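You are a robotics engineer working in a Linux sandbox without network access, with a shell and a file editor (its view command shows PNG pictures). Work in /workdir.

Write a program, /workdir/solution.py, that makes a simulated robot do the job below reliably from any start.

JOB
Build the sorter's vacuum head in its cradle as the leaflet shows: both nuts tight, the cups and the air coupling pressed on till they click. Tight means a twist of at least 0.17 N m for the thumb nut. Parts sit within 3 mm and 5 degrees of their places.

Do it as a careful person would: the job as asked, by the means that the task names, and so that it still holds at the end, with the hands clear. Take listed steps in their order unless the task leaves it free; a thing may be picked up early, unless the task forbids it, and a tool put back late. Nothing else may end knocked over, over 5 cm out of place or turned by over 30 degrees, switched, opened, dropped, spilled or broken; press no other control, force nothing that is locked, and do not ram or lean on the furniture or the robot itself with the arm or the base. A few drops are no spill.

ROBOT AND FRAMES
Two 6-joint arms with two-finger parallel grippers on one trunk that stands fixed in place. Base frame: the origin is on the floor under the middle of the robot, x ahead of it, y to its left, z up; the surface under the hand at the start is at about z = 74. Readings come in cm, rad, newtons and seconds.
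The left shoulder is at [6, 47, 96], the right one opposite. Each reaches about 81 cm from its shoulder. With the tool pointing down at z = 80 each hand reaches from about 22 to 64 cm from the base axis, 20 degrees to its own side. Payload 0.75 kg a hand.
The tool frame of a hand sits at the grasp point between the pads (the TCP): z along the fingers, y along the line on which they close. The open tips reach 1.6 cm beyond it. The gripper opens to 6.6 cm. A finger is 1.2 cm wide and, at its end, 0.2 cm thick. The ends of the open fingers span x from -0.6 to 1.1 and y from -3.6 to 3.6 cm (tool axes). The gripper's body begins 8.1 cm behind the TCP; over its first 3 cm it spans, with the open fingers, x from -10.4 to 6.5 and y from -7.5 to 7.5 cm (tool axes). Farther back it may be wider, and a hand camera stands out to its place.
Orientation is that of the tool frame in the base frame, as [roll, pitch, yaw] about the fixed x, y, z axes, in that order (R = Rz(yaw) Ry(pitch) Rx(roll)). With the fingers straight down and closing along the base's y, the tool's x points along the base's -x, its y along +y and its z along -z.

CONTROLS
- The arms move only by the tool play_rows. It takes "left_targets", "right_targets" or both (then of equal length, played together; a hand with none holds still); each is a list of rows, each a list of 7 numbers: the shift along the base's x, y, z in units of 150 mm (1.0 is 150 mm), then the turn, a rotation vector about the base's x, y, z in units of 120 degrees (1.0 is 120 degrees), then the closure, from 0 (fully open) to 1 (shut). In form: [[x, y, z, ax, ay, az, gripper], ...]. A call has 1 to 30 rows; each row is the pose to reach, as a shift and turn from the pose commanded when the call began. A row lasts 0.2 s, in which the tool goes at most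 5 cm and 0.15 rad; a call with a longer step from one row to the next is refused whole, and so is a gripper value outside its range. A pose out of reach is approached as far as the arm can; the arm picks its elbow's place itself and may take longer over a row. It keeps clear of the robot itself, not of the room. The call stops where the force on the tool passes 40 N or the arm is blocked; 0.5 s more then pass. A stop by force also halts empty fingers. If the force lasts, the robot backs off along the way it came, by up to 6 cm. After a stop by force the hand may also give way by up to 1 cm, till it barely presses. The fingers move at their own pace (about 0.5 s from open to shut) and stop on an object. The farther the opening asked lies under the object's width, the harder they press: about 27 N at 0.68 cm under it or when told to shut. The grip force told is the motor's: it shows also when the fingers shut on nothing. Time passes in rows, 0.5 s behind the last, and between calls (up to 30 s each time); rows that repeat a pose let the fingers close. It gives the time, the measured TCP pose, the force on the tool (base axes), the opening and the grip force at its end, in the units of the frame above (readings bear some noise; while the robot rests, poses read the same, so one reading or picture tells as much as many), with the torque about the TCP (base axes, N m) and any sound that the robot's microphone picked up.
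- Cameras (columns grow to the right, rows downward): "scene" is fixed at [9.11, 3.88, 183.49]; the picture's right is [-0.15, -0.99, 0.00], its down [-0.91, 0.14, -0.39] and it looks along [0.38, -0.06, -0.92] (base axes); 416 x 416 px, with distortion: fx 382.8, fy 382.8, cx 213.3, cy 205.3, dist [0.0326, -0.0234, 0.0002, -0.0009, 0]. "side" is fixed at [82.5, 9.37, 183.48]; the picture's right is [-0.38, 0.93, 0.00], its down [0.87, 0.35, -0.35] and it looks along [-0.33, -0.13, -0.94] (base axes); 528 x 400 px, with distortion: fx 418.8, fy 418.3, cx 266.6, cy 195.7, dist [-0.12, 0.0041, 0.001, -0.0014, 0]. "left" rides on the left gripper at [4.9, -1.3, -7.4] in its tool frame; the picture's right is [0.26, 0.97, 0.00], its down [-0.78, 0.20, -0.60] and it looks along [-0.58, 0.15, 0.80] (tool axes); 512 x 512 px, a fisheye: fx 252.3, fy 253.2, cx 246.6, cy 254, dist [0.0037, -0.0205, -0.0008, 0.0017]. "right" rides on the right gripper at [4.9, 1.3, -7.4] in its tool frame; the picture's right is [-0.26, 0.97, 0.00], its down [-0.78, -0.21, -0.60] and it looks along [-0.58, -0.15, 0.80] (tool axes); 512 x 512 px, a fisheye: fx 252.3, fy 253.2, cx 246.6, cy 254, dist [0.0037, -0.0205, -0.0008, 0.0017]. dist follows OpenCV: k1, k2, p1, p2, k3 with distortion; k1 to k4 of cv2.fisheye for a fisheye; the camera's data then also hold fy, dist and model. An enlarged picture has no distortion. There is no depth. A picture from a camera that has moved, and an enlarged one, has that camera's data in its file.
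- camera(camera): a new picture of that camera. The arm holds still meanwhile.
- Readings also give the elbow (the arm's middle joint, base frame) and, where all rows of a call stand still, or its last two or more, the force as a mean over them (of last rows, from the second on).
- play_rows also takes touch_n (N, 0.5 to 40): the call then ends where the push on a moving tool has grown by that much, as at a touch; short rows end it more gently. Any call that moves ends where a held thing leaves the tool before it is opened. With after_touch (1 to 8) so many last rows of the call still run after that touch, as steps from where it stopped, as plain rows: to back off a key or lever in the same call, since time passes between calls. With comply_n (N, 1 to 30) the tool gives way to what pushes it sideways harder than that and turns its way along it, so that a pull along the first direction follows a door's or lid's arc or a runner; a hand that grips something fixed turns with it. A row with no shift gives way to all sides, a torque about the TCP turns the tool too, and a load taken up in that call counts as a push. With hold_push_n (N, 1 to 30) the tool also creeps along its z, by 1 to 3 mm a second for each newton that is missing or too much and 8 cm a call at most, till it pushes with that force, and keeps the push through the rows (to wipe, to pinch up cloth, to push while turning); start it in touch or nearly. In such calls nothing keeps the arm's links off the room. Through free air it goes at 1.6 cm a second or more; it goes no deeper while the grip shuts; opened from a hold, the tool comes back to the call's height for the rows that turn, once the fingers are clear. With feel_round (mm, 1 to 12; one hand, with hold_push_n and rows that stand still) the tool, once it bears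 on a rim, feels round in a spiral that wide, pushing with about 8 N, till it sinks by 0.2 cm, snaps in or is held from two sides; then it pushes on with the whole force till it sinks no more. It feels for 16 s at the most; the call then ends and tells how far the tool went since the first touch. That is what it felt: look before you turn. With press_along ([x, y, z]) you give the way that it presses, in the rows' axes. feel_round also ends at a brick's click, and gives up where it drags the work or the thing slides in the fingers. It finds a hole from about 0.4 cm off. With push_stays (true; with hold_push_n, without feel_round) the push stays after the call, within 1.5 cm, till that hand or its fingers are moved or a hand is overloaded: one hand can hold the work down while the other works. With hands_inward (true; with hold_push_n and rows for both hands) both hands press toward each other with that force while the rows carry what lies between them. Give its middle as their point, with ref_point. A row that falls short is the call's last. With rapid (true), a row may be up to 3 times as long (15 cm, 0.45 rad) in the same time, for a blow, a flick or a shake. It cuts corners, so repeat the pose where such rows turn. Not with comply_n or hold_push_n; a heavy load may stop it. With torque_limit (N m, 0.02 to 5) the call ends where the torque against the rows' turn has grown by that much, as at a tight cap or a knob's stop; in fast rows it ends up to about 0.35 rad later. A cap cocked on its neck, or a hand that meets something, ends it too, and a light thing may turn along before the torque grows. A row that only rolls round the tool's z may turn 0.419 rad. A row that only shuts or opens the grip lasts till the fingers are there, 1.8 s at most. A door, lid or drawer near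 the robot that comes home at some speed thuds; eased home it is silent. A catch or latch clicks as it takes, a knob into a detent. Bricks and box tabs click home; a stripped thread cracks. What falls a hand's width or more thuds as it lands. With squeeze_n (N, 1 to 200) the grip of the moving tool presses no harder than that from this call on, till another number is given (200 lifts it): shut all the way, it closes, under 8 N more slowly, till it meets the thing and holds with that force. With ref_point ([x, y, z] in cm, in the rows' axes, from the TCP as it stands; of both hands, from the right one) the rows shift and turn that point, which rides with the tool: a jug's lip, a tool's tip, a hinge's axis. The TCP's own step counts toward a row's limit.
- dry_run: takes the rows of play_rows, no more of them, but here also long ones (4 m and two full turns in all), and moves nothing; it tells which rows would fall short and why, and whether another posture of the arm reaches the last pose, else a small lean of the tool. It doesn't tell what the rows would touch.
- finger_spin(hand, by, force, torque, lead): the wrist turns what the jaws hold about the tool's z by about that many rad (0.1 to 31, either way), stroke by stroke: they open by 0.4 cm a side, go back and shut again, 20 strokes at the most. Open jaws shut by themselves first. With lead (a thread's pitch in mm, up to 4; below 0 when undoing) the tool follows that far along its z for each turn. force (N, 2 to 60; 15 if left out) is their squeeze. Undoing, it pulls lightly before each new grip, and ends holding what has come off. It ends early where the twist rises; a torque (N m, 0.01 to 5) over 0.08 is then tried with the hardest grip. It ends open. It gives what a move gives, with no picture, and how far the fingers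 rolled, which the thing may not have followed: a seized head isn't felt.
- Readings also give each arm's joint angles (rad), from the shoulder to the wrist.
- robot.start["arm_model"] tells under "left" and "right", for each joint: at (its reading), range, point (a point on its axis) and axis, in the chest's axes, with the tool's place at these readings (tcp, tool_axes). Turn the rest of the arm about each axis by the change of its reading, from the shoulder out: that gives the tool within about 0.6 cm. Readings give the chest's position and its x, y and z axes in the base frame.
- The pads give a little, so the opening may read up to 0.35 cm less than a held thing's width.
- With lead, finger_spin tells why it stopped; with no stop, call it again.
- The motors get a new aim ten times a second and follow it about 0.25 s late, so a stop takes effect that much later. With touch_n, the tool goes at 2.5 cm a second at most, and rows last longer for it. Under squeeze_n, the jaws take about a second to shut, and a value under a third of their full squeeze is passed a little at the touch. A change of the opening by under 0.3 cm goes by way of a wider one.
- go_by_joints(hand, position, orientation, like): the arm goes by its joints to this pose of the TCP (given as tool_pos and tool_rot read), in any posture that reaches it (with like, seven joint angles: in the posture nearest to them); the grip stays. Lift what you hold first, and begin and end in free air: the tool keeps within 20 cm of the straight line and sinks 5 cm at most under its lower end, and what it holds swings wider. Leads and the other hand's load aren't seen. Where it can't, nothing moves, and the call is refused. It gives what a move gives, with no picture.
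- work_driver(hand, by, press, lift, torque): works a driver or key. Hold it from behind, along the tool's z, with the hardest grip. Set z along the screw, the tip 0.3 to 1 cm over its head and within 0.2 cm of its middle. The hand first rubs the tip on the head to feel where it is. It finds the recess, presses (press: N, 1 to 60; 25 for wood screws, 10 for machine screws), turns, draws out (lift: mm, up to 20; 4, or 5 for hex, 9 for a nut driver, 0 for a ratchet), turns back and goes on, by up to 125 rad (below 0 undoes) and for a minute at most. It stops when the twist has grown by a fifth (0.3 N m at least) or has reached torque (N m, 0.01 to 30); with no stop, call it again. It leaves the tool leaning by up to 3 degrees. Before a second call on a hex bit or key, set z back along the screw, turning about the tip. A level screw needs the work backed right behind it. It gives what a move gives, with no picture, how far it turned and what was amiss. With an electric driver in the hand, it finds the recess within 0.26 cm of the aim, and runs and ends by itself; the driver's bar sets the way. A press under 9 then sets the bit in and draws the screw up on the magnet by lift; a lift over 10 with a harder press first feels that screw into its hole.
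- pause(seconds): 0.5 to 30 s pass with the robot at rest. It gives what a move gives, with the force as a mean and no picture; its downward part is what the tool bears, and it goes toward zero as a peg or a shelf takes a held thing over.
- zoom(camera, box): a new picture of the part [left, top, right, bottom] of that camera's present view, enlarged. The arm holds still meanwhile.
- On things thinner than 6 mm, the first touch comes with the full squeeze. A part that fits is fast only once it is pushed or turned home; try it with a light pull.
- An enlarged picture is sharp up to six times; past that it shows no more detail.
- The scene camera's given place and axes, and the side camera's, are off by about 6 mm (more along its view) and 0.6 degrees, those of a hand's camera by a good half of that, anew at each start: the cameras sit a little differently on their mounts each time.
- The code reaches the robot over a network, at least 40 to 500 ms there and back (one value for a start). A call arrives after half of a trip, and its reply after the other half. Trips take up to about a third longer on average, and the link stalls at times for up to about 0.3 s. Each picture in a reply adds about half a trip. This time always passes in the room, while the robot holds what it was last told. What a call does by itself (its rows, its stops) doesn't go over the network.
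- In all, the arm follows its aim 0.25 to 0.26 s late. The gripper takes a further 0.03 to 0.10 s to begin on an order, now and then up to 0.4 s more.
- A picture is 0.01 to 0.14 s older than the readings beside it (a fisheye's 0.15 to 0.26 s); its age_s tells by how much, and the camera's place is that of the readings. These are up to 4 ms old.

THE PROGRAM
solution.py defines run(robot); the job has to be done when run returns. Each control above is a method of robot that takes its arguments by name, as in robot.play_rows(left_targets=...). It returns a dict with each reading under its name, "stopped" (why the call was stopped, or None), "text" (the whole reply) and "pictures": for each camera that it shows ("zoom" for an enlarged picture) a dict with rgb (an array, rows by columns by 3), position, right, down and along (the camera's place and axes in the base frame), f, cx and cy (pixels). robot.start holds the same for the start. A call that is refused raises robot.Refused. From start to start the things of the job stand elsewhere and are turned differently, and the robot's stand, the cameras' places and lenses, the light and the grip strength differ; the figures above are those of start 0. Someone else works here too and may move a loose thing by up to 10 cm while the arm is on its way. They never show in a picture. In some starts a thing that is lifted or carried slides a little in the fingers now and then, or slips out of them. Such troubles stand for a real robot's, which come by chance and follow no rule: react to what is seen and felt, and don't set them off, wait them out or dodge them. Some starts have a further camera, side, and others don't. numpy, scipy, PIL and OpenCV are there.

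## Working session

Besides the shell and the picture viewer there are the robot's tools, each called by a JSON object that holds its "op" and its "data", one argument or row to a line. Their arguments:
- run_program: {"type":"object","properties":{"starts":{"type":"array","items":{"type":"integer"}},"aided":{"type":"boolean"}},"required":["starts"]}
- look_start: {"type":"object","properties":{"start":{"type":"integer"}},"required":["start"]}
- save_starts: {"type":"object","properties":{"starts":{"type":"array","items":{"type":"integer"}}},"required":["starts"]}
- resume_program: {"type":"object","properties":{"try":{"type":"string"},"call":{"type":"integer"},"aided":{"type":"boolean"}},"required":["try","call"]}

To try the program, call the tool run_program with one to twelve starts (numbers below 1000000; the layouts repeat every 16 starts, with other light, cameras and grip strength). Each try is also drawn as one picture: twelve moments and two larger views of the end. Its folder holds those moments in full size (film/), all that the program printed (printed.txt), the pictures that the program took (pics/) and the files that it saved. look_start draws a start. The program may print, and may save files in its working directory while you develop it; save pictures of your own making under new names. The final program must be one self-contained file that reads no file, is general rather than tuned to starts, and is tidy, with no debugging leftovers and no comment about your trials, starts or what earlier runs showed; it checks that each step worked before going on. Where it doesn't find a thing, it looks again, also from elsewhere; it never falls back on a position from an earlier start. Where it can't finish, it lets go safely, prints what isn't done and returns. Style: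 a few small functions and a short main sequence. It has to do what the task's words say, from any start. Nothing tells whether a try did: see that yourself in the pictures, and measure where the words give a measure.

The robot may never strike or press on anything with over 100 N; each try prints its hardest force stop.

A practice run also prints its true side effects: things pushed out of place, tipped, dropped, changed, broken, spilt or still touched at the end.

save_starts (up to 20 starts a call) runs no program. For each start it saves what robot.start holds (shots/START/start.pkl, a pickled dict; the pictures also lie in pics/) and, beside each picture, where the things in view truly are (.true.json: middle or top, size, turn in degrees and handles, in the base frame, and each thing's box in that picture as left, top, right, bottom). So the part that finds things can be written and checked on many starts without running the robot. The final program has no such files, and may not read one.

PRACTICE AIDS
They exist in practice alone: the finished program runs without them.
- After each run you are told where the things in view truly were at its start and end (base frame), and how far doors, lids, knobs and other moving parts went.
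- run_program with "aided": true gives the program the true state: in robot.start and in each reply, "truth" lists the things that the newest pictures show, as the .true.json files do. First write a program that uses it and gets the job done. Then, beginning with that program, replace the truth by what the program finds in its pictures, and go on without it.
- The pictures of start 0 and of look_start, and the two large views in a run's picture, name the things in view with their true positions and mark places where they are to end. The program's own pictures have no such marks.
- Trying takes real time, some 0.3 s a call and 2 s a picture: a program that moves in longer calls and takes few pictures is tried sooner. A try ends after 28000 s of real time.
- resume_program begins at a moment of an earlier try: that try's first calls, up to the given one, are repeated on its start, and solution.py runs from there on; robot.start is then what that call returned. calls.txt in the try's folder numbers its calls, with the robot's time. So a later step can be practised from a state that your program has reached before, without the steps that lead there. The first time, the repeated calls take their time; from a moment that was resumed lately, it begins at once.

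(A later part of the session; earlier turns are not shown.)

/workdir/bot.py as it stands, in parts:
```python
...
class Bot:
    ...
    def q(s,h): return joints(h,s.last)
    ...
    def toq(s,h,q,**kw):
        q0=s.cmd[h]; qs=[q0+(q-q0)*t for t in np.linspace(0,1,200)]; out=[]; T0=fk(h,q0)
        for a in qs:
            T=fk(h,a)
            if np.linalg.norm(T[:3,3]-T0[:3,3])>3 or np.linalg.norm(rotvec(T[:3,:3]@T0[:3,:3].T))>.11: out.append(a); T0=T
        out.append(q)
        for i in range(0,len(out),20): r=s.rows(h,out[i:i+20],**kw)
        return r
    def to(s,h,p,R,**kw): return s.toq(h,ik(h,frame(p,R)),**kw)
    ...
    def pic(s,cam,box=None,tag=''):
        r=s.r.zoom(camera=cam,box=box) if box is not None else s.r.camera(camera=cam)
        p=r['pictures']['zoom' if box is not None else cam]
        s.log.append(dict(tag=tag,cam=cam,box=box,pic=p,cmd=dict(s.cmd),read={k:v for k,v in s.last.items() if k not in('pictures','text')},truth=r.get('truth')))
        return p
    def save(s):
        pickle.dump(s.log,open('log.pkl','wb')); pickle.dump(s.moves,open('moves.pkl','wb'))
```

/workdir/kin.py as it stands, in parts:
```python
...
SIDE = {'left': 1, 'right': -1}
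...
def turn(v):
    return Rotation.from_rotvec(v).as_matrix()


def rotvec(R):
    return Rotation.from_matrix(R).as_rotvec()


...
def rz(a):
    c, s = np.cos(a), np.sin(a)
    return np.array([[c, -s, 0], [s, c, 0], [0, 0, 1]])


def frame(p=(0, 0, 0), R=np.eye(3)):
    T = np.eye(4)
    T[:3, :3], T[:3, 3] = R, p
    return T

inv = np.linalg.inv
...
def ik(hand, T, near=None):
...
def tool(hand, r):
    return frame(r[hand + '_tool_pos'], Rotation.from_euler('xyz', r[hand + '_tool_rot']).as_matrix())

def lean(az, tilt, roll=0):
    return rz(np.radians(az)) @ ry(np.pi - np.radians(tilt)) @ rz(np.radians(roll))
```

View /workdir/pics/a.png

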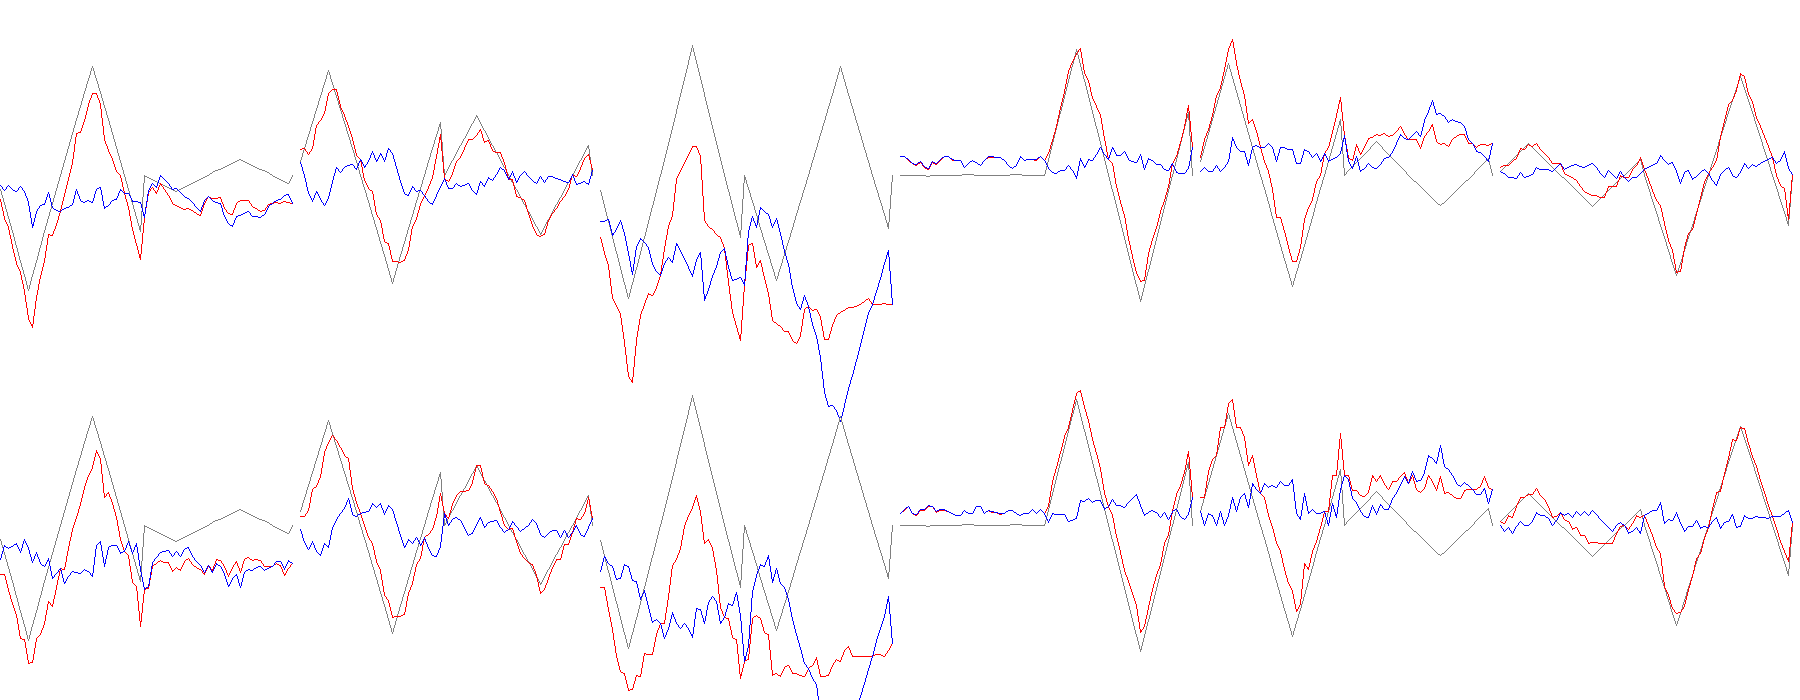

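View /workdir/pics/b.png

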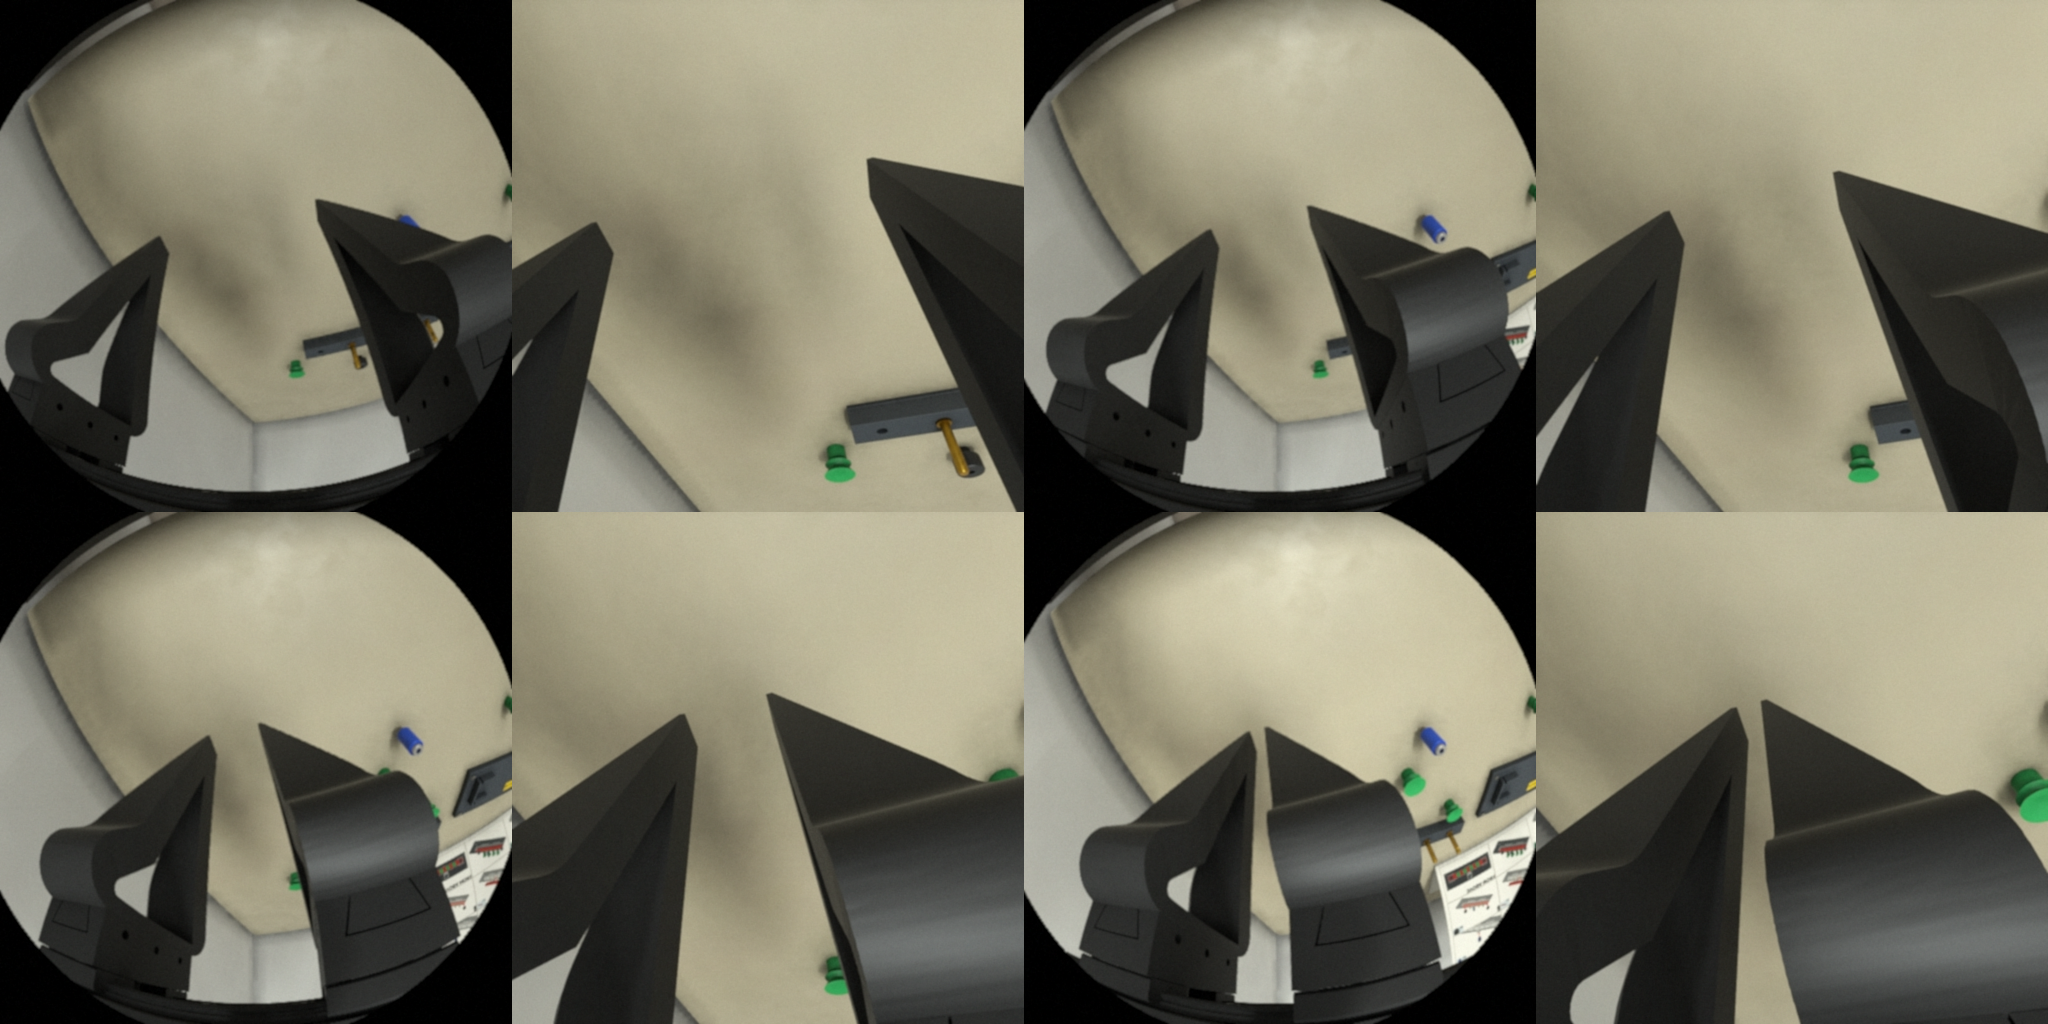

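```bash
cd /workdir; cat > vis.py <<'EOF'
import cv2
from scipy import ndimage


def unit(v):
    return v / np.maximum(np.linalg.norm(v, axis=-1, keepdims=True), 1e-9)


def carry(T, P):
    return np.asarray(P, float) @ T[:3, :3].T + T[:3, 3]


def nudged(T, x):
    """T shifted and turned by x, given in its own axes."""
    return T @ frame(x[:3], turn(x[3:]))


def gap(A, B):
    """The nudge that takes frame A to frame B."""
    D = inv(A) @ B
    return np.r_[D[:3, 3], rotvec(D[:3, :3])]


class View:
    """A picture and its lens. Points are given in the camera's frame."""

    def __init__(self, picture):
        self.lens = picture
        self.rgb = cv2.GaussianBlur(picture['rgb'].astype(np.float32), (0, 0), 0.8)
        axes = np.column_stack([picture['right'], picture['down'], picture['along']])
        self.pose = frame(picture['position'], turn(rotvec(axes)))
        self.focal = np.array([picture['f'], picture.get('fy', picture['f'])])
        self.centre = np.array([picture['cx'], picture['cy']])
        self.size = np.array(self.rgb.shape[1::-1])

    def pixels(self, X):
        k = self.lens.get('dist')
        if self.lens.get('model') == 'fisheye':
            r = np.maximum(np.hypot(X[..., 0], X[..., 1]), 1e-9)
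            t = np.arctan2(r, X[..., 2])
            bent = np.minimum(t, 1.2)
            xy = X[..., :2] * (t * np.polyval([*k[::-1], 1], bent ** 2) / r)[..., None]
        else:
            xy = X[..., :2] / np.maximum(X[..., 2:], 1e-3)
            if k is not None:
                x, y = xy[..., 0], xy[..., 1]
                r2 = np.minimum(x * x + y * y, 2.5)
                skew = [2 * k[2] * x * y + k[3] * (r2 + 2 * x * x), k[2] * (r2 + 2 * y * y) + 2 * k[3] * x * y]
                xy = xy * np.polyval([k[4], k[1], k[0], 1], r2)[..., None] + np.stack(skew, -1)
        return xy * self.focal + self.centre

    def shows(self, uv, margin=2):
        inside = np.all((uv > margin) & (uv < self.size - 1 - margin), axis=-1)
        if self.lens.get('model') == 'fisheye':
            inside &= np.linalg.norm(uv - self.centre, axis=-1) < 1.04 * self.focal[0] - margin
        return inside

    def colours(self, uv):
        uv = np.clip(uv, -5, 5000).astype(np.float32)
        return cv2.remap(self.rgb, uv[..., 0], uv[..., 1], cv2.INTER_LINEAR, borderMode=cv2.BORDER_REPLICATE)


# How a thing's colour stands out from what is behind it; ANY is a change of any kind.
ANY, DARK, RED, GREEN, BLUE, YELLOW, PALE = np.array([
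    [0, 0, 0], [-.5, -.5, -.5], [.8, -.4, -.4], [-.7, .9, -.2], [-.5, -.3, .8], [.4, .4, -.8], [.1, .3, .9]])


def along_line(a, b, normal, step):
    n = max(2, int(np.linalg.norm(b - a) / step))
    P = a + np.outer((np.arange(n) + .5) / n, b - a)
    return np.hstack([P, np.tile(np.r_[unit(b - a), normal], (n, 1))])


class Box:
    """A box with rounded edges. Its outline is rows of point, tangent and outward direction."""

    def __init__(self, low, high, hue=None, rounded=0.0, foot=True):
        low, high = np.array(low, float), np.array(high, float)
        self.middle, self.half = (low + high) / 2, (high - low) / 2
        self.hue, self.rounded, self.foot = hue, rounded, foot

    def contains(self, X):
        return np.all(np.abs(X - self.middle) < self.half - 0.02 - 0.4 * self.rounded, axis=-1)

    def outline(self, eye, step):
        half, E, rows = self.half - self.rounded, np.eye(3), []
        for i, j, k in ((0, 1, 2), (1, 0, 2), (2, 0, 1)):
            for a, b in ((1, 1), (1, -1), (-1, 1), (-1, -1)):
                mid = self.middle + a * half[j] * E[j] + b * half[k] * E[k]
                faces = a * (eye - mid)[j] > 0, b * (eye - mid)[k] > 0
                crease = all(faces) and k == 2 and b > 0 and not self.rounded
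                if (faces[0] == faces[1] and not crease) or (k == 2 and b < 0 and not self.foot):
                    continue
                normal = unit(np.cross(E[i], eye - mid))
                normal = a * E[j] if crease else normal * np.sign(normal @ (a * E[j] + b * E[k]))
                mid = mid + self.rounded * normal
                rows.append(along_line(mid - half[i] * E[i], mid + half[i] * E[i], normal, step))
        return np.vstack(rows)


class Disc:
    """The rim of a hole in a level face."""

    def __init__(self, at, radius, hue):
        self.at, self.radius, self.hue = np.array(at, float), radius, hue

    def contains(self, X):
        return np.zeros(X.shape[:-1], bool)

    def outline(self, eye, step):
        n = max(12, int(7 * self.radius / step))
        a = np.arange(n) * 2 * np.pi / n
        out = np.column_stack([np.cos(a), np.sin(a), 0 * a])
        return np.hstack([self.at + self.radius * out, np.cross([0, 0, 1], out), out])


class Lathe:
    """A turned body about z, from its (radius, height) points, bottom to top."""

    def __init__(self, profile, hue=None, at=(0, 0, 0)):
        self.profile, self.hue, self.at = np.array(profile, float), hue, np.array(at, float)

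    def contains(self, X):
        X, (r, z) = X - self.at, self.profile.T
        radius = np.interp(X[..., 2], z + 1e-6 * np.arange(len(z)), r, left=0, right=0)
        return (np.hypot(X[..., 0], X[..., 1]) < radius - 0.015) & (X[..., 2] > z[0] + .01) & (X[..., 2] < z[-1] - .01)

    def outline(self, eye, step):
        eye, up, rows = eye - self.at, np.array([0, 0, 1.]), []
        points = np.vstack([[0, self.profile[0, 1]], self.profile, [0, self.profile[-1, 1]]])
        normals = unit(np.diff(points, axis=0)[:, ::-1] * [1, -1])
        for (r0, z0), (r1, z1), (nr, nz) in zip(points, points[1:], normals):
            cosine = (nr * r0 + nz * (z0 - eye[2])) / (nr * np.hypot(eye[0], eye[1]) + 1e-9)
            for sign in (1, -1) if abs(cosine) < 1 else ():
                out = rz(np.arctan2(eye[1], eye[0]) + sign * np.arccos(cosine))[:, 0]
                rows.append(along_line(r0 * out + z0 * up, r1 * out + z1 * up, nr * out + nz * up, step))
        for (r, z), below, above in zip(self.profile, normals, normals[1:]):
            ring = Disc((0, 0, z), r, None).outline(eye, step)
            sides = [n[0] * ring[:, 6:] + n[1] * up for n in (below, above)]
            facing = [np.sum(side * (eye - ring[:, :3]), axis=1) > 0 for side in sides]
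            ring[:, 6:] = unit(sides[0] + sides[1])
            if below[0] * above[1] > below[1] * above[0]:
                rows.append(ring[facing[0] != facing[1]])
        return np.vstack(rows) + np.r_[self.at, np.zeros(6)]


def visible_edges(solids, pose, step, screens=()):
    """Outline points of the solids that a camera sees; pose and screens are in its frame."""
    eye = inv(pose)[:3, 3]
    parts = [(solid.outline(eye, step), solid.hue, i) for i, solid in enumerate(solids) if solid.hue is not None]
    rows = np.vstack([np.hstack([e, np.tile(np.r_[hue, i], (len(e), 1))]) for e, hue, i in parts])
    towards = unit(eye - rows[:, :3])
    path = rows[:, None, :3] + towards[:, None] * np.geomspace(0.06, 9, 36)[:, None]
    hidden = np.zeros(len(rows), bool)
    for solid in solids:
        hidden |= solid.contains(path).any(axis=1)
    for others, place in screens:
        there = carry(inv(place) @ pose, path)
        for solid in others:
            hidden |= solid.contains(there).any(axis=1)
    return rows[~hidden]


def match_edges(view, pose, rows, reach):
    """For each outline point in view: the image normal, the edge found along it, and its contrast."""
    uv, ahead, outside = (view.pixels(carry(pose, rows[:, :3] + 0.01 * d)) for d in (0, rows[:, 3:6], rows[:, 6:9]))
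    normal = unit((ahead - uv)[:, ::-1] * [1, -1])
    normal *= np.sign(np.sum(normal * (outside - uv), axis=1))[:, None]
    keep = view.shows(uv, 3)
    uv, normal, rows = uv[keep], normal[keep], rows[keep]
    if not len(rows):
        return rows, normal, uv, np.zeros(0)
    offsets = np.arange(-np.ceil(reach) - 2, np.ceil(reach) + 2.1, 0.5)
    profile = view.colours(uv[:, None] + normal[:, None] * offsets[:, None])
    drop, offsets = profile[:, :-4] - profile[:, 4:], offsets[2:-2]
    hue = rows[:, None, 9:12]
    contrast = np.where(np.any(hue, axis=2), np.sum(drop * hue, axis=2), np.linalg.norm(drop, axis=2))
    peaks = (contrast[:, 1:-1] >= contrast[:, :-2]) & (contrast[:, 1:-1] > contrast[:, 2:])
    merit = np.sqrt(np.maximum(contrast[:, 1:-1], 0)) * peaks * np.exp(-0.7 * (offsets[1:-1] / reach) ** 2)
    best, every = merit.argmax(axis=1) + 1, np.arange(len(rows))
    before, peak, after = (contrast[every, best + d] for d in (-1, 0, 1))
    shift = offsets[best] + 0.25 * np.clip((after - before) / np.maximum(2 * peak - before - after, 1e-6), -1, 1)
    return rows, normal, uv + normal * shift[:, None], peak * (merit.max(axis=1) > 0)


def fit_pose(views, solids, guess, spread, reaches, screens=(), step=0.25, start=None):
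    """Fit a thing's pose in the camera's frame to its edges.

    spread: how far the guess may be off along and about the thing's axes; reaches: search widths in degrees.
    Gives the pose, the share of the outline that fits, and the information matrix."""
    pose, prior = guess if start is None else start, np.diag(1 / np.square(spread))
    for reach in reaches:
        rows = visible_edges(solids, pose, step, screens)
        widths = [max(1.5, np.radians(reach) * view.focal[0]) for view in views]
        matches = [match_edges(view, pose, rows, width) for view, width in zip(views, widths)]
        if not sum(len(m[0]) for m in matches):
            return guess, 0.0, prior
        width = np.concatenate([np.full(len(m[0]), w) for m, w in zip(matches, widths)])
        trust = np.clip((np.concatenate([m[3] for m in matches]) - 3) / 12, 0, 1)

        def misfit(T):
            return np.concatenate([np.sum(n * (view.pixels(carry(T, r[:, :3])) - uv), axis=1)
                                   for view, (r, n, uv, _) in zip(views, matches)])

        error = misfit(pose)
        J = np.column_stack([(misfit(nudged(pose, d)) - error) * 1e4 for d in np.eye(6) * 1e-4])
        x, off = np.zeros(6), gap(guess, pose)
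        for tight in (1.0, 0.6, 0.4, 0.3, 0.3):
            scale = np.maximum(tight * width, 0.8)
            weight = trust / (1 + ((error + J @ x) / scale) ** 2) ** 2 / scale ** 2
            information = J.T @ (J * weight[:, None]) + prior
            x = -np.linalg.solve(information, J.T @ (weight * error) + prior @ off)
        pose = nudged(pose, x)
    share = np.mean((np.abs(error + J @ x) < np.maximum(0.3 * width, 1.0)) * (trust > 0.2))
    return pose, share, information
EOF
cat > dev.py <<'EOF'
import pickle, glob, sys
from PIL import Image
exec(open('/workdir/kin.py').read()); exec(open('/workdir/vis.py').read())
np.set_printoptions(precision=3,suppress=True,linewidth=170)
def draw(view, items, scale=1, crop=None):
    im=cv2.resize(view.lens['rgb'],None,fx=scale,fy=scale,interpolation=cv2.INTER_CUBIC).copy()
    for k,(solids,pose,*scr) in enumerate(items):
        rows=visible_edges(solids,pose,0.08 if view.focal[0]>600 else 0.25,scr[0] if scr else ())
        uv=view.pixels(carry(pose,rows[:,:3]))
        for u,v in (uv[view.shows(uv)]+.5)*scale-.5:
            cv2.circle(im,(int(round(u)),int(round(v))),0 if scale<2 else 1,[(255,0,255),(0,255,255),(255,255,0),(255,128,0)][k%4],-1)
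    return im
def montage(ims,cols,out='/workdir/pics/a.png'):
    h=max(i.shape[0] for i in ims); w=max(i.shape[1] for i in ims); rows=(len(ims)+cols-1)//cols
    M=np.zeros((rows*h,cols*w,3),np.uint8)
    for k,i in enumerate(ims): M[k//cols*h:k//cols*h+i.shape[0],k%cols*w:k%cols*w+i.shape[1]]=i
    Image.fromarray(M).save(out)
def ray(view,u,v):
    from scipy.optimize import least_squares
    r=least_squares(lambda x: view.pixels(np.array([x[0],x[1],1.]))-[u,v],[0,0]).x
    return unit(np.array([r[0],r[1],1.]))
def hit(view,u,v,z,pose=None):
    T=view.pose if pose is None else pose
    d=T[:3,:3]@ray(view,u,v); return T[:3,3]+d*(z-T[2,3])/d[2]
def ortho(view,pose,xr,yr,z,res=0.025):
    x=np.arange(xr[0],xr[1],res); y=np.arange(yr[1],yr[0],-res); X,Y=np.meshgrid(x,y)
    uv=view.pixels(carry(pose,np.dstack([X,Y,0*X+z]))); im=view.colours(uv)*view.shows(uv,0)[...,None]
    return im
EOF
cat > g1.py <<'EOF'
exec(open('dev.py').read())
L=pickle.load(open('runs/005_start0/log.pkl','rb'))
for i,l in enumerate(L): print(i,l['tag'],l['cam'],l['box'],end=' | ')
V=[View(l['pic']) for l in L]
def block(H=2.6,W=1.8,hr=.63):
    return [Box((-13.5,-W,0),(13.5,W,H),ANY,foot=False)]+[Disc((x,0,H),hr,DARK) for x in (-6.75,-2.25,2.25,6.75)]
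def cradle():
    return [Box((-16.3,-4.0,0),(16.3,6.7,1.0),DARK,.2),Box((-1.8,3.0,1.0),(1.8,5.2,1.01),YELLOW)]
Tb=frame([40.75,31.1,74],rz(np.radians(-159)))
C=V[3].pose
Pb,s,_=fit_pose(V[3:6],block(),inv(C)@Tb,[1,1,1,.01,.01,.03],[.6,.4,.2,.1,.05]); print('\n',C@Pb,s)
Tc=frame([57,0,74],rz(np.radians(-90)))
Pc,s,_=fit_pose(V[0:3],cradle(),inv(C)@Tc,[1,1,1,.01,.01,.03],[.6,.4,.2,.1,.05]); print(C@Pc,s)
def om(vs,P,xr,yr,z):
    o=[ortho(v,P,xr,yr,z,.02) for v in vs]; im=np.max(o,axis=0)
    im=(255*(im/255)**.6).astype(np.uint8).copy()
    for x in range(int(xr[0]),int(xr[1])+1):
        for y in range(int(yr[0]),int(yr[1])+1):
            cv2.circle(im,(int((x-xr[0])/.02),int((yr[1]-y)/.02)),2 if x%5 or y%5 else 4,(255,0,255),-1)
    return im
montage([om(V[3:6],Pb,(-17,17),(-5,8),2.6),om(V[0:3],Pc,(-17,17),(-5,8),1.0)],1)
print(inv(Pb)[:3,3],inv(Pc)[:3,3])
EOF
python3 g1.py
```

```text
0 s side [190, 200, 278, 267] | 1 s side [224, 214, 312, 281] | 2 s side [260, 228, 348, 295] | 3 s side [350, 166, 438, 232] | 4 s side [352, 196, 440, 262] | 5 s side [358, 228, 446, 295] | 6 s side [308, 267, 396, 334] | 7 s side [338, 278, 426, 345] | 8 s side [367, 290, 455, 357] | 9 coup right None | 10 coup right [176, 120, 276, 220] | 11 cup right None | 12 cup right [183, 122, 269, 208] | 13 stem right None | 14 stem right [168, 108, 288, 228] | 15 cradle right None | 16 cradle right [152, 95, 302, 245] | 17 nut left None | 18 nut left [228, 124, 314, 210] | 19 port left None | 20 port left [203, 111, 323, 231] | 21 stud left None | 22 stud left [206, 109, 326, 229] | 23 keeper left None | 24 keeper left [138, 47, 388, 297] | 25 hand left None | 26 hand left [0, 121, 170, 291] | 27 hand left None | 28 hand left [0, 120, 170, 290] | 
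 [[-0.937  0.35   0.004 40.903]
 [-0.35  -0.937  0.    31.067]
 [ 0.004 -0.001  1.    74.321]
 [ 0.     0.     0.     1.   ]] 0.8625
[[-0.005  1.    -0.013 56.771]
 [-1.    -0.005  0.01  -0.001]
 [ 0.01   0.013  1.    72.657]
 [ 0.     0.     0.     1.   ]] 0.6167832167832168
[-30.885  34.78  109.33 ] [ -8.423  27.172 110.555]
```

View /workdir/pics/a.png

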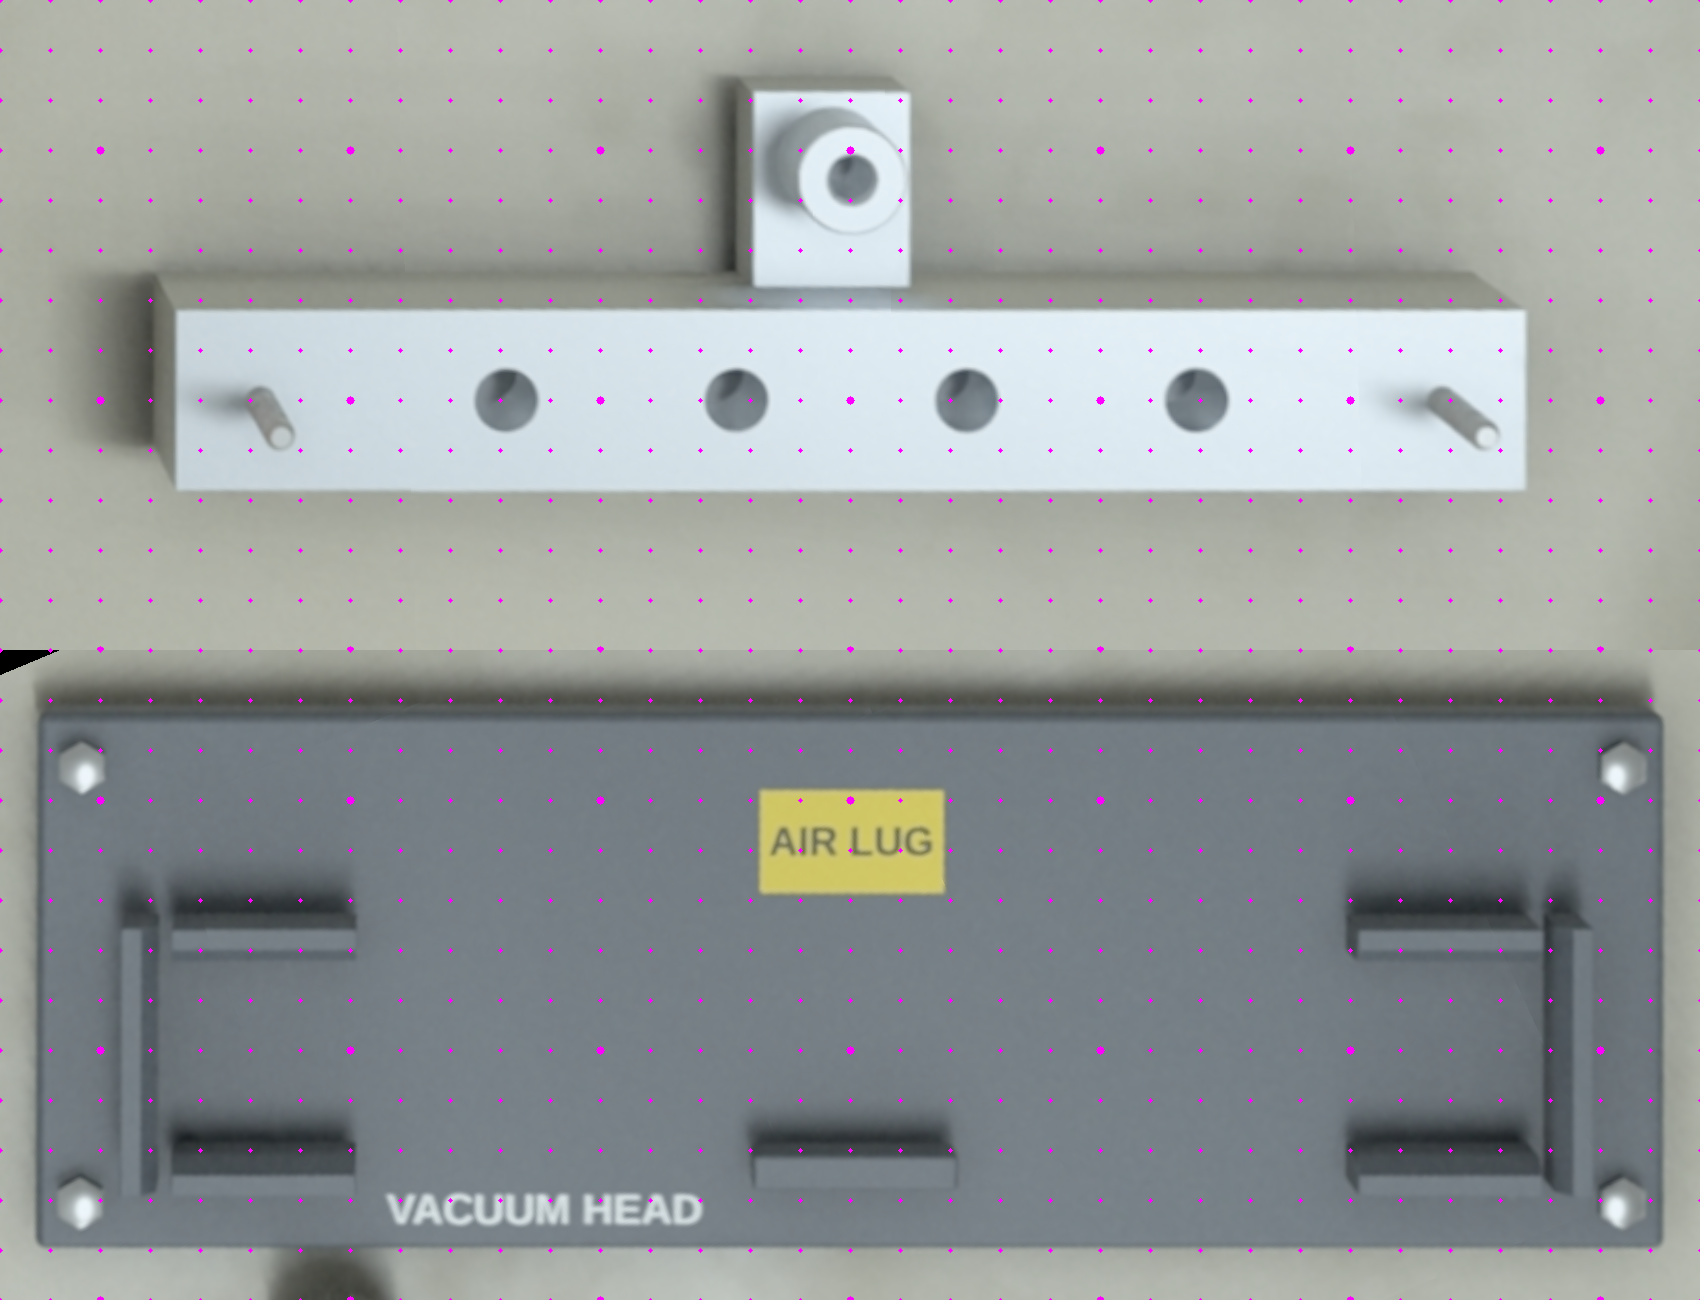

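```bash
cd /workdir; cat > e4.py <<'EOF'
def run(robot):
    b=Bot(robot)
    rng=np.random.default_rng(int(robot.start['pictures']['scene']['f']))
    for h in SIDE: b.to(h,[30,55*SIDE[h],97],lean(15*SIDE[h],0))
    for h in SIDE:
        s=SIDE[h]; n=0
        while n<22:
            near=n>=14
            p=np.array([rng.uniform(36,52),s*rng.uniform(0,35),rng.uniform(86,95)]) if near else np.array([rng.uniform(52,60),s*rng.uniform(-6,25),rng.uniform(84,90)])
            az=np.degrees(np.arctan2(p[1]-47*s,p[0]-6))+rng.uniform(-50,50); tilt=rng.uniform(0,45)
            roll=rng.uniform(-20,20) if (n%14)<9 and n<19 else rng.choice([160,90])*s
            if abs(roll)>50 and tilt>30: continue
            T=frame(p,lean(az,tilt,roll)); q=ik(h,T)
            if q[2]<.45 or q[1]>1.1 or q[4]<.3 or abs(q[3])>1.3 or abs(q[5])>2.9: continue
            b.toq(h,(q+b.cmd[h])/2-[0,.12,0,0,0,0]); b.toq(h,q); b.rows(h,[q,q])
            b.pic(h,tag='cal'); n+=1
            if n%2: b.pic(h,[106,30,406,330],tag='cal')
        b.to(h,[45,30*s,97],lean(-15*s,0)); b.to(h,[30,55*s,97],lean(15*s,0))
    b.save()
EOF
cat kin.py bot.py e4.py > solution.py
```

```text
(no output)
```

{"op": "run_program", "data": {
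  "starts": [0,5,9,13]
}}

```text
start 0: the program ran to its end; ended at 271 s after 208 calls; force stops 0; side effects: none; picture: runs/007_start0/film.png
truly, at the start (base frame, cm): manifold block middle [41.1, 28.8, 76.4], turned -159.0 degrees; brass stem middle [63.0, -23.0, 77.3], turned -90.0 degrees; brass stem middle [63.0, -27.5, 77.3], turned -90.0 degrees; brass stem middle [63.0, -32.0, 77.3], turned -90.0 degrees; brass stem middle [63.0, -36.5, 77.3], turned -90.0 degrees; keeper plate middle [63.0, 33.0, 75.8], turned -90.0 degrees; suction cup middle [48.9, -31.8, 75.3], turned -180.0 degrees; suction cup middle [42.6, -8.8, 75.3], turned -57.0 degrees; suction cup middle [68.4, -46.1, 75.3], turned 12.0 degrees; suction cup middle [57.4, -23.7, 75.3], turned 107.0 degrees; thumb nut middle [72.1, -34.2, 75.1], turned 6.0 degrees; thumb nut middle [50.8, 10.0, 75.1], turned 170.0 degrees; air coupling middle [43.0, -30.0, 76.1], turned 42.0 degrees
truly, at the end (base frame, cm): manifold block middle [41.1, 28.8, 76.4], turned -159.0 degrees; brass stem middle [63.0, -23.0, 77.3], turned -90.0 degrees; brass stem middle [63.0, -27.5, 77.3], turned -90.0 degrees; brass stem middle [63.0, -32.0, 77.3], turned -90.0 degrees; brass stem middle [63.0, -36.5, 77.3], turned -90.0 degrees; keeper plate middle [63.0, 33.0, 75.8], turned -90.0 degrees; suction cup middle [48.9, -31.8, 75.3], turned -180.0 degrees; suction cup middle [42.6, -8.8, 75.3], turned -57.0 degrees; suction cup middle [68.4, -46.1, 75.3], turned 12.0 degrees; suction cup middle [57.4, -23.7, 75.3], turned 107.0 degrees; thumb nut middle [72.1, -34.2, 75.1], turned 6.0 degrees; thumb nut middle [50.8, 10.0, 75.1], turned 170.0 degrees; air coupling middle [43.0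, -30.0, 76.1], turned 42.0 degrees

start 5: the program ran to its end; ended at 244 s after 206 calls; force stops 0; side effects: none; picture: runs/007_start5/film.png
truly, at the start (base frame, cm): manifold block middle [41.5, 30.0, 76.4], turned 61.0 degrees; brass stem middle [63.0, -23.0, 77.3], turned -90.0 degrees; brass stem middle [63.0, -27.5, 77.3], turned -90.0 degrees; brass stem middle [63.0, -32.0, 77.3], turned -90.0 degrees; brass stem middle [63.0, -36.5, 77.3], turned -90.0 degrees; keeper plate middle [63.0, 33.0, 75.8], turned -90.0 degrees; suction cup middle [48.1, -19.4, 75.3], turned -18.0 degrees; suction cup middle [41.7, -45.2, 75.3], turned -107.0 degrees; suction cup middle [40.8, -10.7, 75.3], turned 96.0 degrees; suction cup middle [49.7, -33.8, 75.3], turned -75.0 degrees; thumb nut middle [46.1, -40.0, 75.1], turned -41.0 degrees; thumb nut middle [46.1, -13.1, 75.1], turned 159.0 degrees; air coupling middle [55.4, -43.4, 76.1], turned 148.0 degrees
truly, at the end (base frame, cm): manifold block middle [41.5, 30.0, 76.4], turned 61.0 degrees; brass stem middle [63.0, -23.0, 77.3], turned -90.0 degrees; brass stem middle [63.0, -27.5, 77.3], turned -90.0 degrees; brass stem middle [63.0, -32.0, 77.3], turned -90.0 degrees; brass stem middle [63.0, -36.5, 77.3], turned -90.0 degrees; keeper plate middle [63.0, 33.0, 75.8], turned -90.0 degrees; suction cup middle [48.1, -19.4, 75.3], turned -18.0 degrees; suction cup middle [41.7, -45.2, 75.3], turned -107.0 degrees; suction cup middle [40.8, -10.7, 75.3], turned 96.0 degrees; suction cup middle [49.7, -33.8, 75.3], turned -75.0 degrees; thumb nut middle [46.1, -40.0, 75.1], turned -41.0 degrees; thumb nut middle [46.1, -13.1, 75.1], turned 159.0 degrees; air coupling middle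 [55.4, -43.4, 76.1], turned 148.0 degrees

start 9: the program ran to its end; ended at 307 s after 204 calls; force stops 0; side effects: none; picture: runs/007_start9/film.png
truly, at the start (base frame, cm): manifold block middle [44.5, 35.7, 76.4], turned 111.0 degrees; brass stem middle [63.0, -23.0, 77.3], turned -90.0 degrees; brass stem middle [63.0, -27.5, 77.3], turned -90.0 degrees; brass stem middle [63.0, -32.0, 77.3], turned -90.0 degrees; brass stem middle [63.0, -36.5, 77.3], turned -90.0 degrees; keeper plate middle [63.0, 33.0, 75.8], turned -90.0 degrees; suction cup middle [35.5, -6.2, 75.3], turned 61.0 degrees; suction cup middle [46.8, -3.7, 75.3], turned 88.0 degrees; suction cup middle [53.2, -35.3, 75.3], turned -106.0 degrees; suction cup middle [41.6, -41.1, 75.3], turned 59.0 degrees; thumb nut middle [53.4, -29.1, 75.1], turned -128.0 degrees; thumb nut middle [68.7, -30.8, 75.1], turned -141.0 degrees; air coupling middle [75.2, -27.3, 76.1], turned 165.0 degrees
truly, at the end (base frame, cm): manifold block middle [44.5, 35.7, 76.4], turned 111.0 degrees; brass stem middle [63.0, -23.0, 77.3], turned -90.0 degrees; brass stem middle [63.0, -27.5, 77.3], turned -90.0 degrees; brass stem middle [63.0, -32.0, 77.3], turned -90.0 degrees; brass stem middle [63.0, -36.5, 77.3], turned -90.0 degrees; keeper plate middle [63.0, 33.0, 75.8], turned -90.0 degrees; suction cup middle [35.5, -6.2, 75.3], turned 61.0 degrees; suction cup middle [46.8, -3.7, 75.3], turned 88.0 degrees; suction cup middle [53.2, -35.3, 75.3], turned -106.0 degrees; suction cup middle [41.6, -41.1, 75.3], turned 59.0 degrees; thumb nut middle [53.4, -29.1, 75.1], turned -128.0 degrees; thumb nut middle [68.7, -30.8, 75.1], turned -141.0 degrees; air coupling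 middle [75.2, -27.3, 76.1], turned 165.0 degrees

start 13: the program ran to its end; ended at 237 s after 206 calls; force stops 0; side effects: none; picture: runs/007_start13/film.png
truly, at the start (base frame, cm): manifold block middle [42.1, 20.3, 76.4], turned 4.0 degrees; brass stem middle [63.0, -27.5, 77.3], turned -90.0 degrees; brass stem middle [63.0, -32.0, 77.3], turned -90.0 degrees; brass stem middle [63.0, -36.5, 77.3], turned -90.0 degrees; keeper plate middle [63.0, 33.0, 75.8], turned -90.0 degrees; suction cup middle [40.0, -21.7, 75.3], turned -165.0 degrees; suction cup middle [58.6, -45.2, 75.3], turned 58.0 degrees; suction cup middle [38.4, -47.8, 75.3], turned -23.0 degrees; suction cup middle [49.0, -46.2, 75.3], turned -165.0 degrees; thumb nut middle [55.8, -35.1, 75.1], turned -23.0 degrees; thumb nut middle [50.7, -37.1, 75.1], turned -31.0 degrees; air coupling middle [47.7, -12.1, 76.1], turned -100.0 degrees
truly, at the end (base frame, cm): manifold block middle [42.1, 20.3, 76.4], turned 4.0 degrees; brass stem middle [63.0, -23.0, 77.3], turned -90.0 degrees; brass stem middle [63.0, -27.5, 77.3], turned -90.0 degrees; keeper plate middle [63.0, 33.0, 75.8], turned -90.0 degrees; suction cup middle [40.0, -21.7, 75.3], turned -165.0 degrees; suction cup middle [58.6, -45.2, 75.3], turned 58.0 degrees; suction cup middle [38.4, -47.8, 75.3], turned -23.0 degrees; suction cup middle [49.0, -46.2, 75.3], turned -165.0 degrees; thumb nut middle [55.8, -35.1, 75.1], turned -23.0 degrees; thumb nut middle [50.7, -37.1, 75.1], turned -31.0 degrees; air coupling middle [47.7, -12.1, 76.1], turned -100.0 degrees
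```

```bash
cd /workdir; ls runs; df -h . | tail -1; du -sh runs
```

```text
001_start0
003_start6
004_start0
005_start0
006_start0
006_start5
007_start0
007_start13
007_start5
007_start9
/dev/vda        252G  1.8G   80G   3% /
400M	runs
```

```bash
cd /workdir; cat > g2.py <<'EOF'
exec(open('dev.py').read())
from scipy.optimize import least_squares
L=pickle.load(open('runs/006_start0/log.pkl','rb'))[8:]
V=[View(l['pic']) for l in L]; W=[6.6,4,1.99,.6]
for h in SIDE:
    Ms=[inv(tool(h,l['read']))@View(l['pic']).pose for r in glob.glob('runs/007*') for l in pickle.load(open(r+'/log.pkl','rb')) if l['cam']==h]
    print(h,np.median([m[:3,3] for m in Ms],0),np.std([m[:3,3] for m in Ms],0),np.median([rotvec(m[:3,:3]) for m in Ms],0).round(4).tolist())
M=frame(np.median([m[:3,3] for m in Ms],0),turn(np.median([rotvec(m[:3,:3]) for m in Ms],0)))
def tri(name,s,z,obs):
    f=lambda p: np.concatenate([V[2*i+z].pixels(carry(inv(M),p+[0,s*W[i]/2,0]))-o for i,o in enumerate(obs) if o])
    r=least_squares(f,[0,0,0]); print(name,s,r.x,np.abs(r.fun).max().round(1))
tri('A',-1,1,[(85,222),(133,211),(172,203),(200,196)]); tri('B',-1,1,[(101,253),(148,243),(185,234),(212,228)])
tri('A',1,1,[(356,158),(298,172),(255,182),(226,188)]); tri('B',1,1,[(358,197),(303,210),None,None])
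tri('C',-1,0,[(147,425),(178,430),(205,433),(225,433)])
tri('D',1,0,[(400,265),(340,280),(290,290),(245,300)])
tri('E',1,0,[(445,245),(405,258),(365,263),(328,275)])
tri('D',-1,0,[(75,318),(100,320),(135,313),(168,313)])
tri('Dz',1,1,[None,(340,296),(305,315),(237,330)])
tri('Ez',1,1,[None,None,(470,272),(392,305)])
EOF
python3 g2.py
```

```text
left [ 4.878 -1.289 -7.325] [0.031 0.021 0.023] [-0.5438, -0.4188, 1.2644]
right [ 4.833  1.236 -7.394] [0.065 0.051 0.072] [-0.448, -0.5823, 1.7592]
A -1 [ 0.301 -0.541  1.517] 0.8
B -1 [-0.586 -0.495  1.392] 0.4
A 1 [ 0.37  -0.464  1.415] 0.7
B 1 [-0.579 -0.524  1.301] 0.4
C -1 [-3.102 -1.266 -5.466] 2.5
D 1 [ 1.53   0.099 -4.186] 4.3
E 1 [ 1.231  1.758 -3.661] 3.4
D -1 [ 1.629 -0.999 -4.238] 4.2
Dz 1 [-0.211 -0.202 -2.393] 17.8
Ez 1 [ 1.987  1.627 -4.576] 9.1
```

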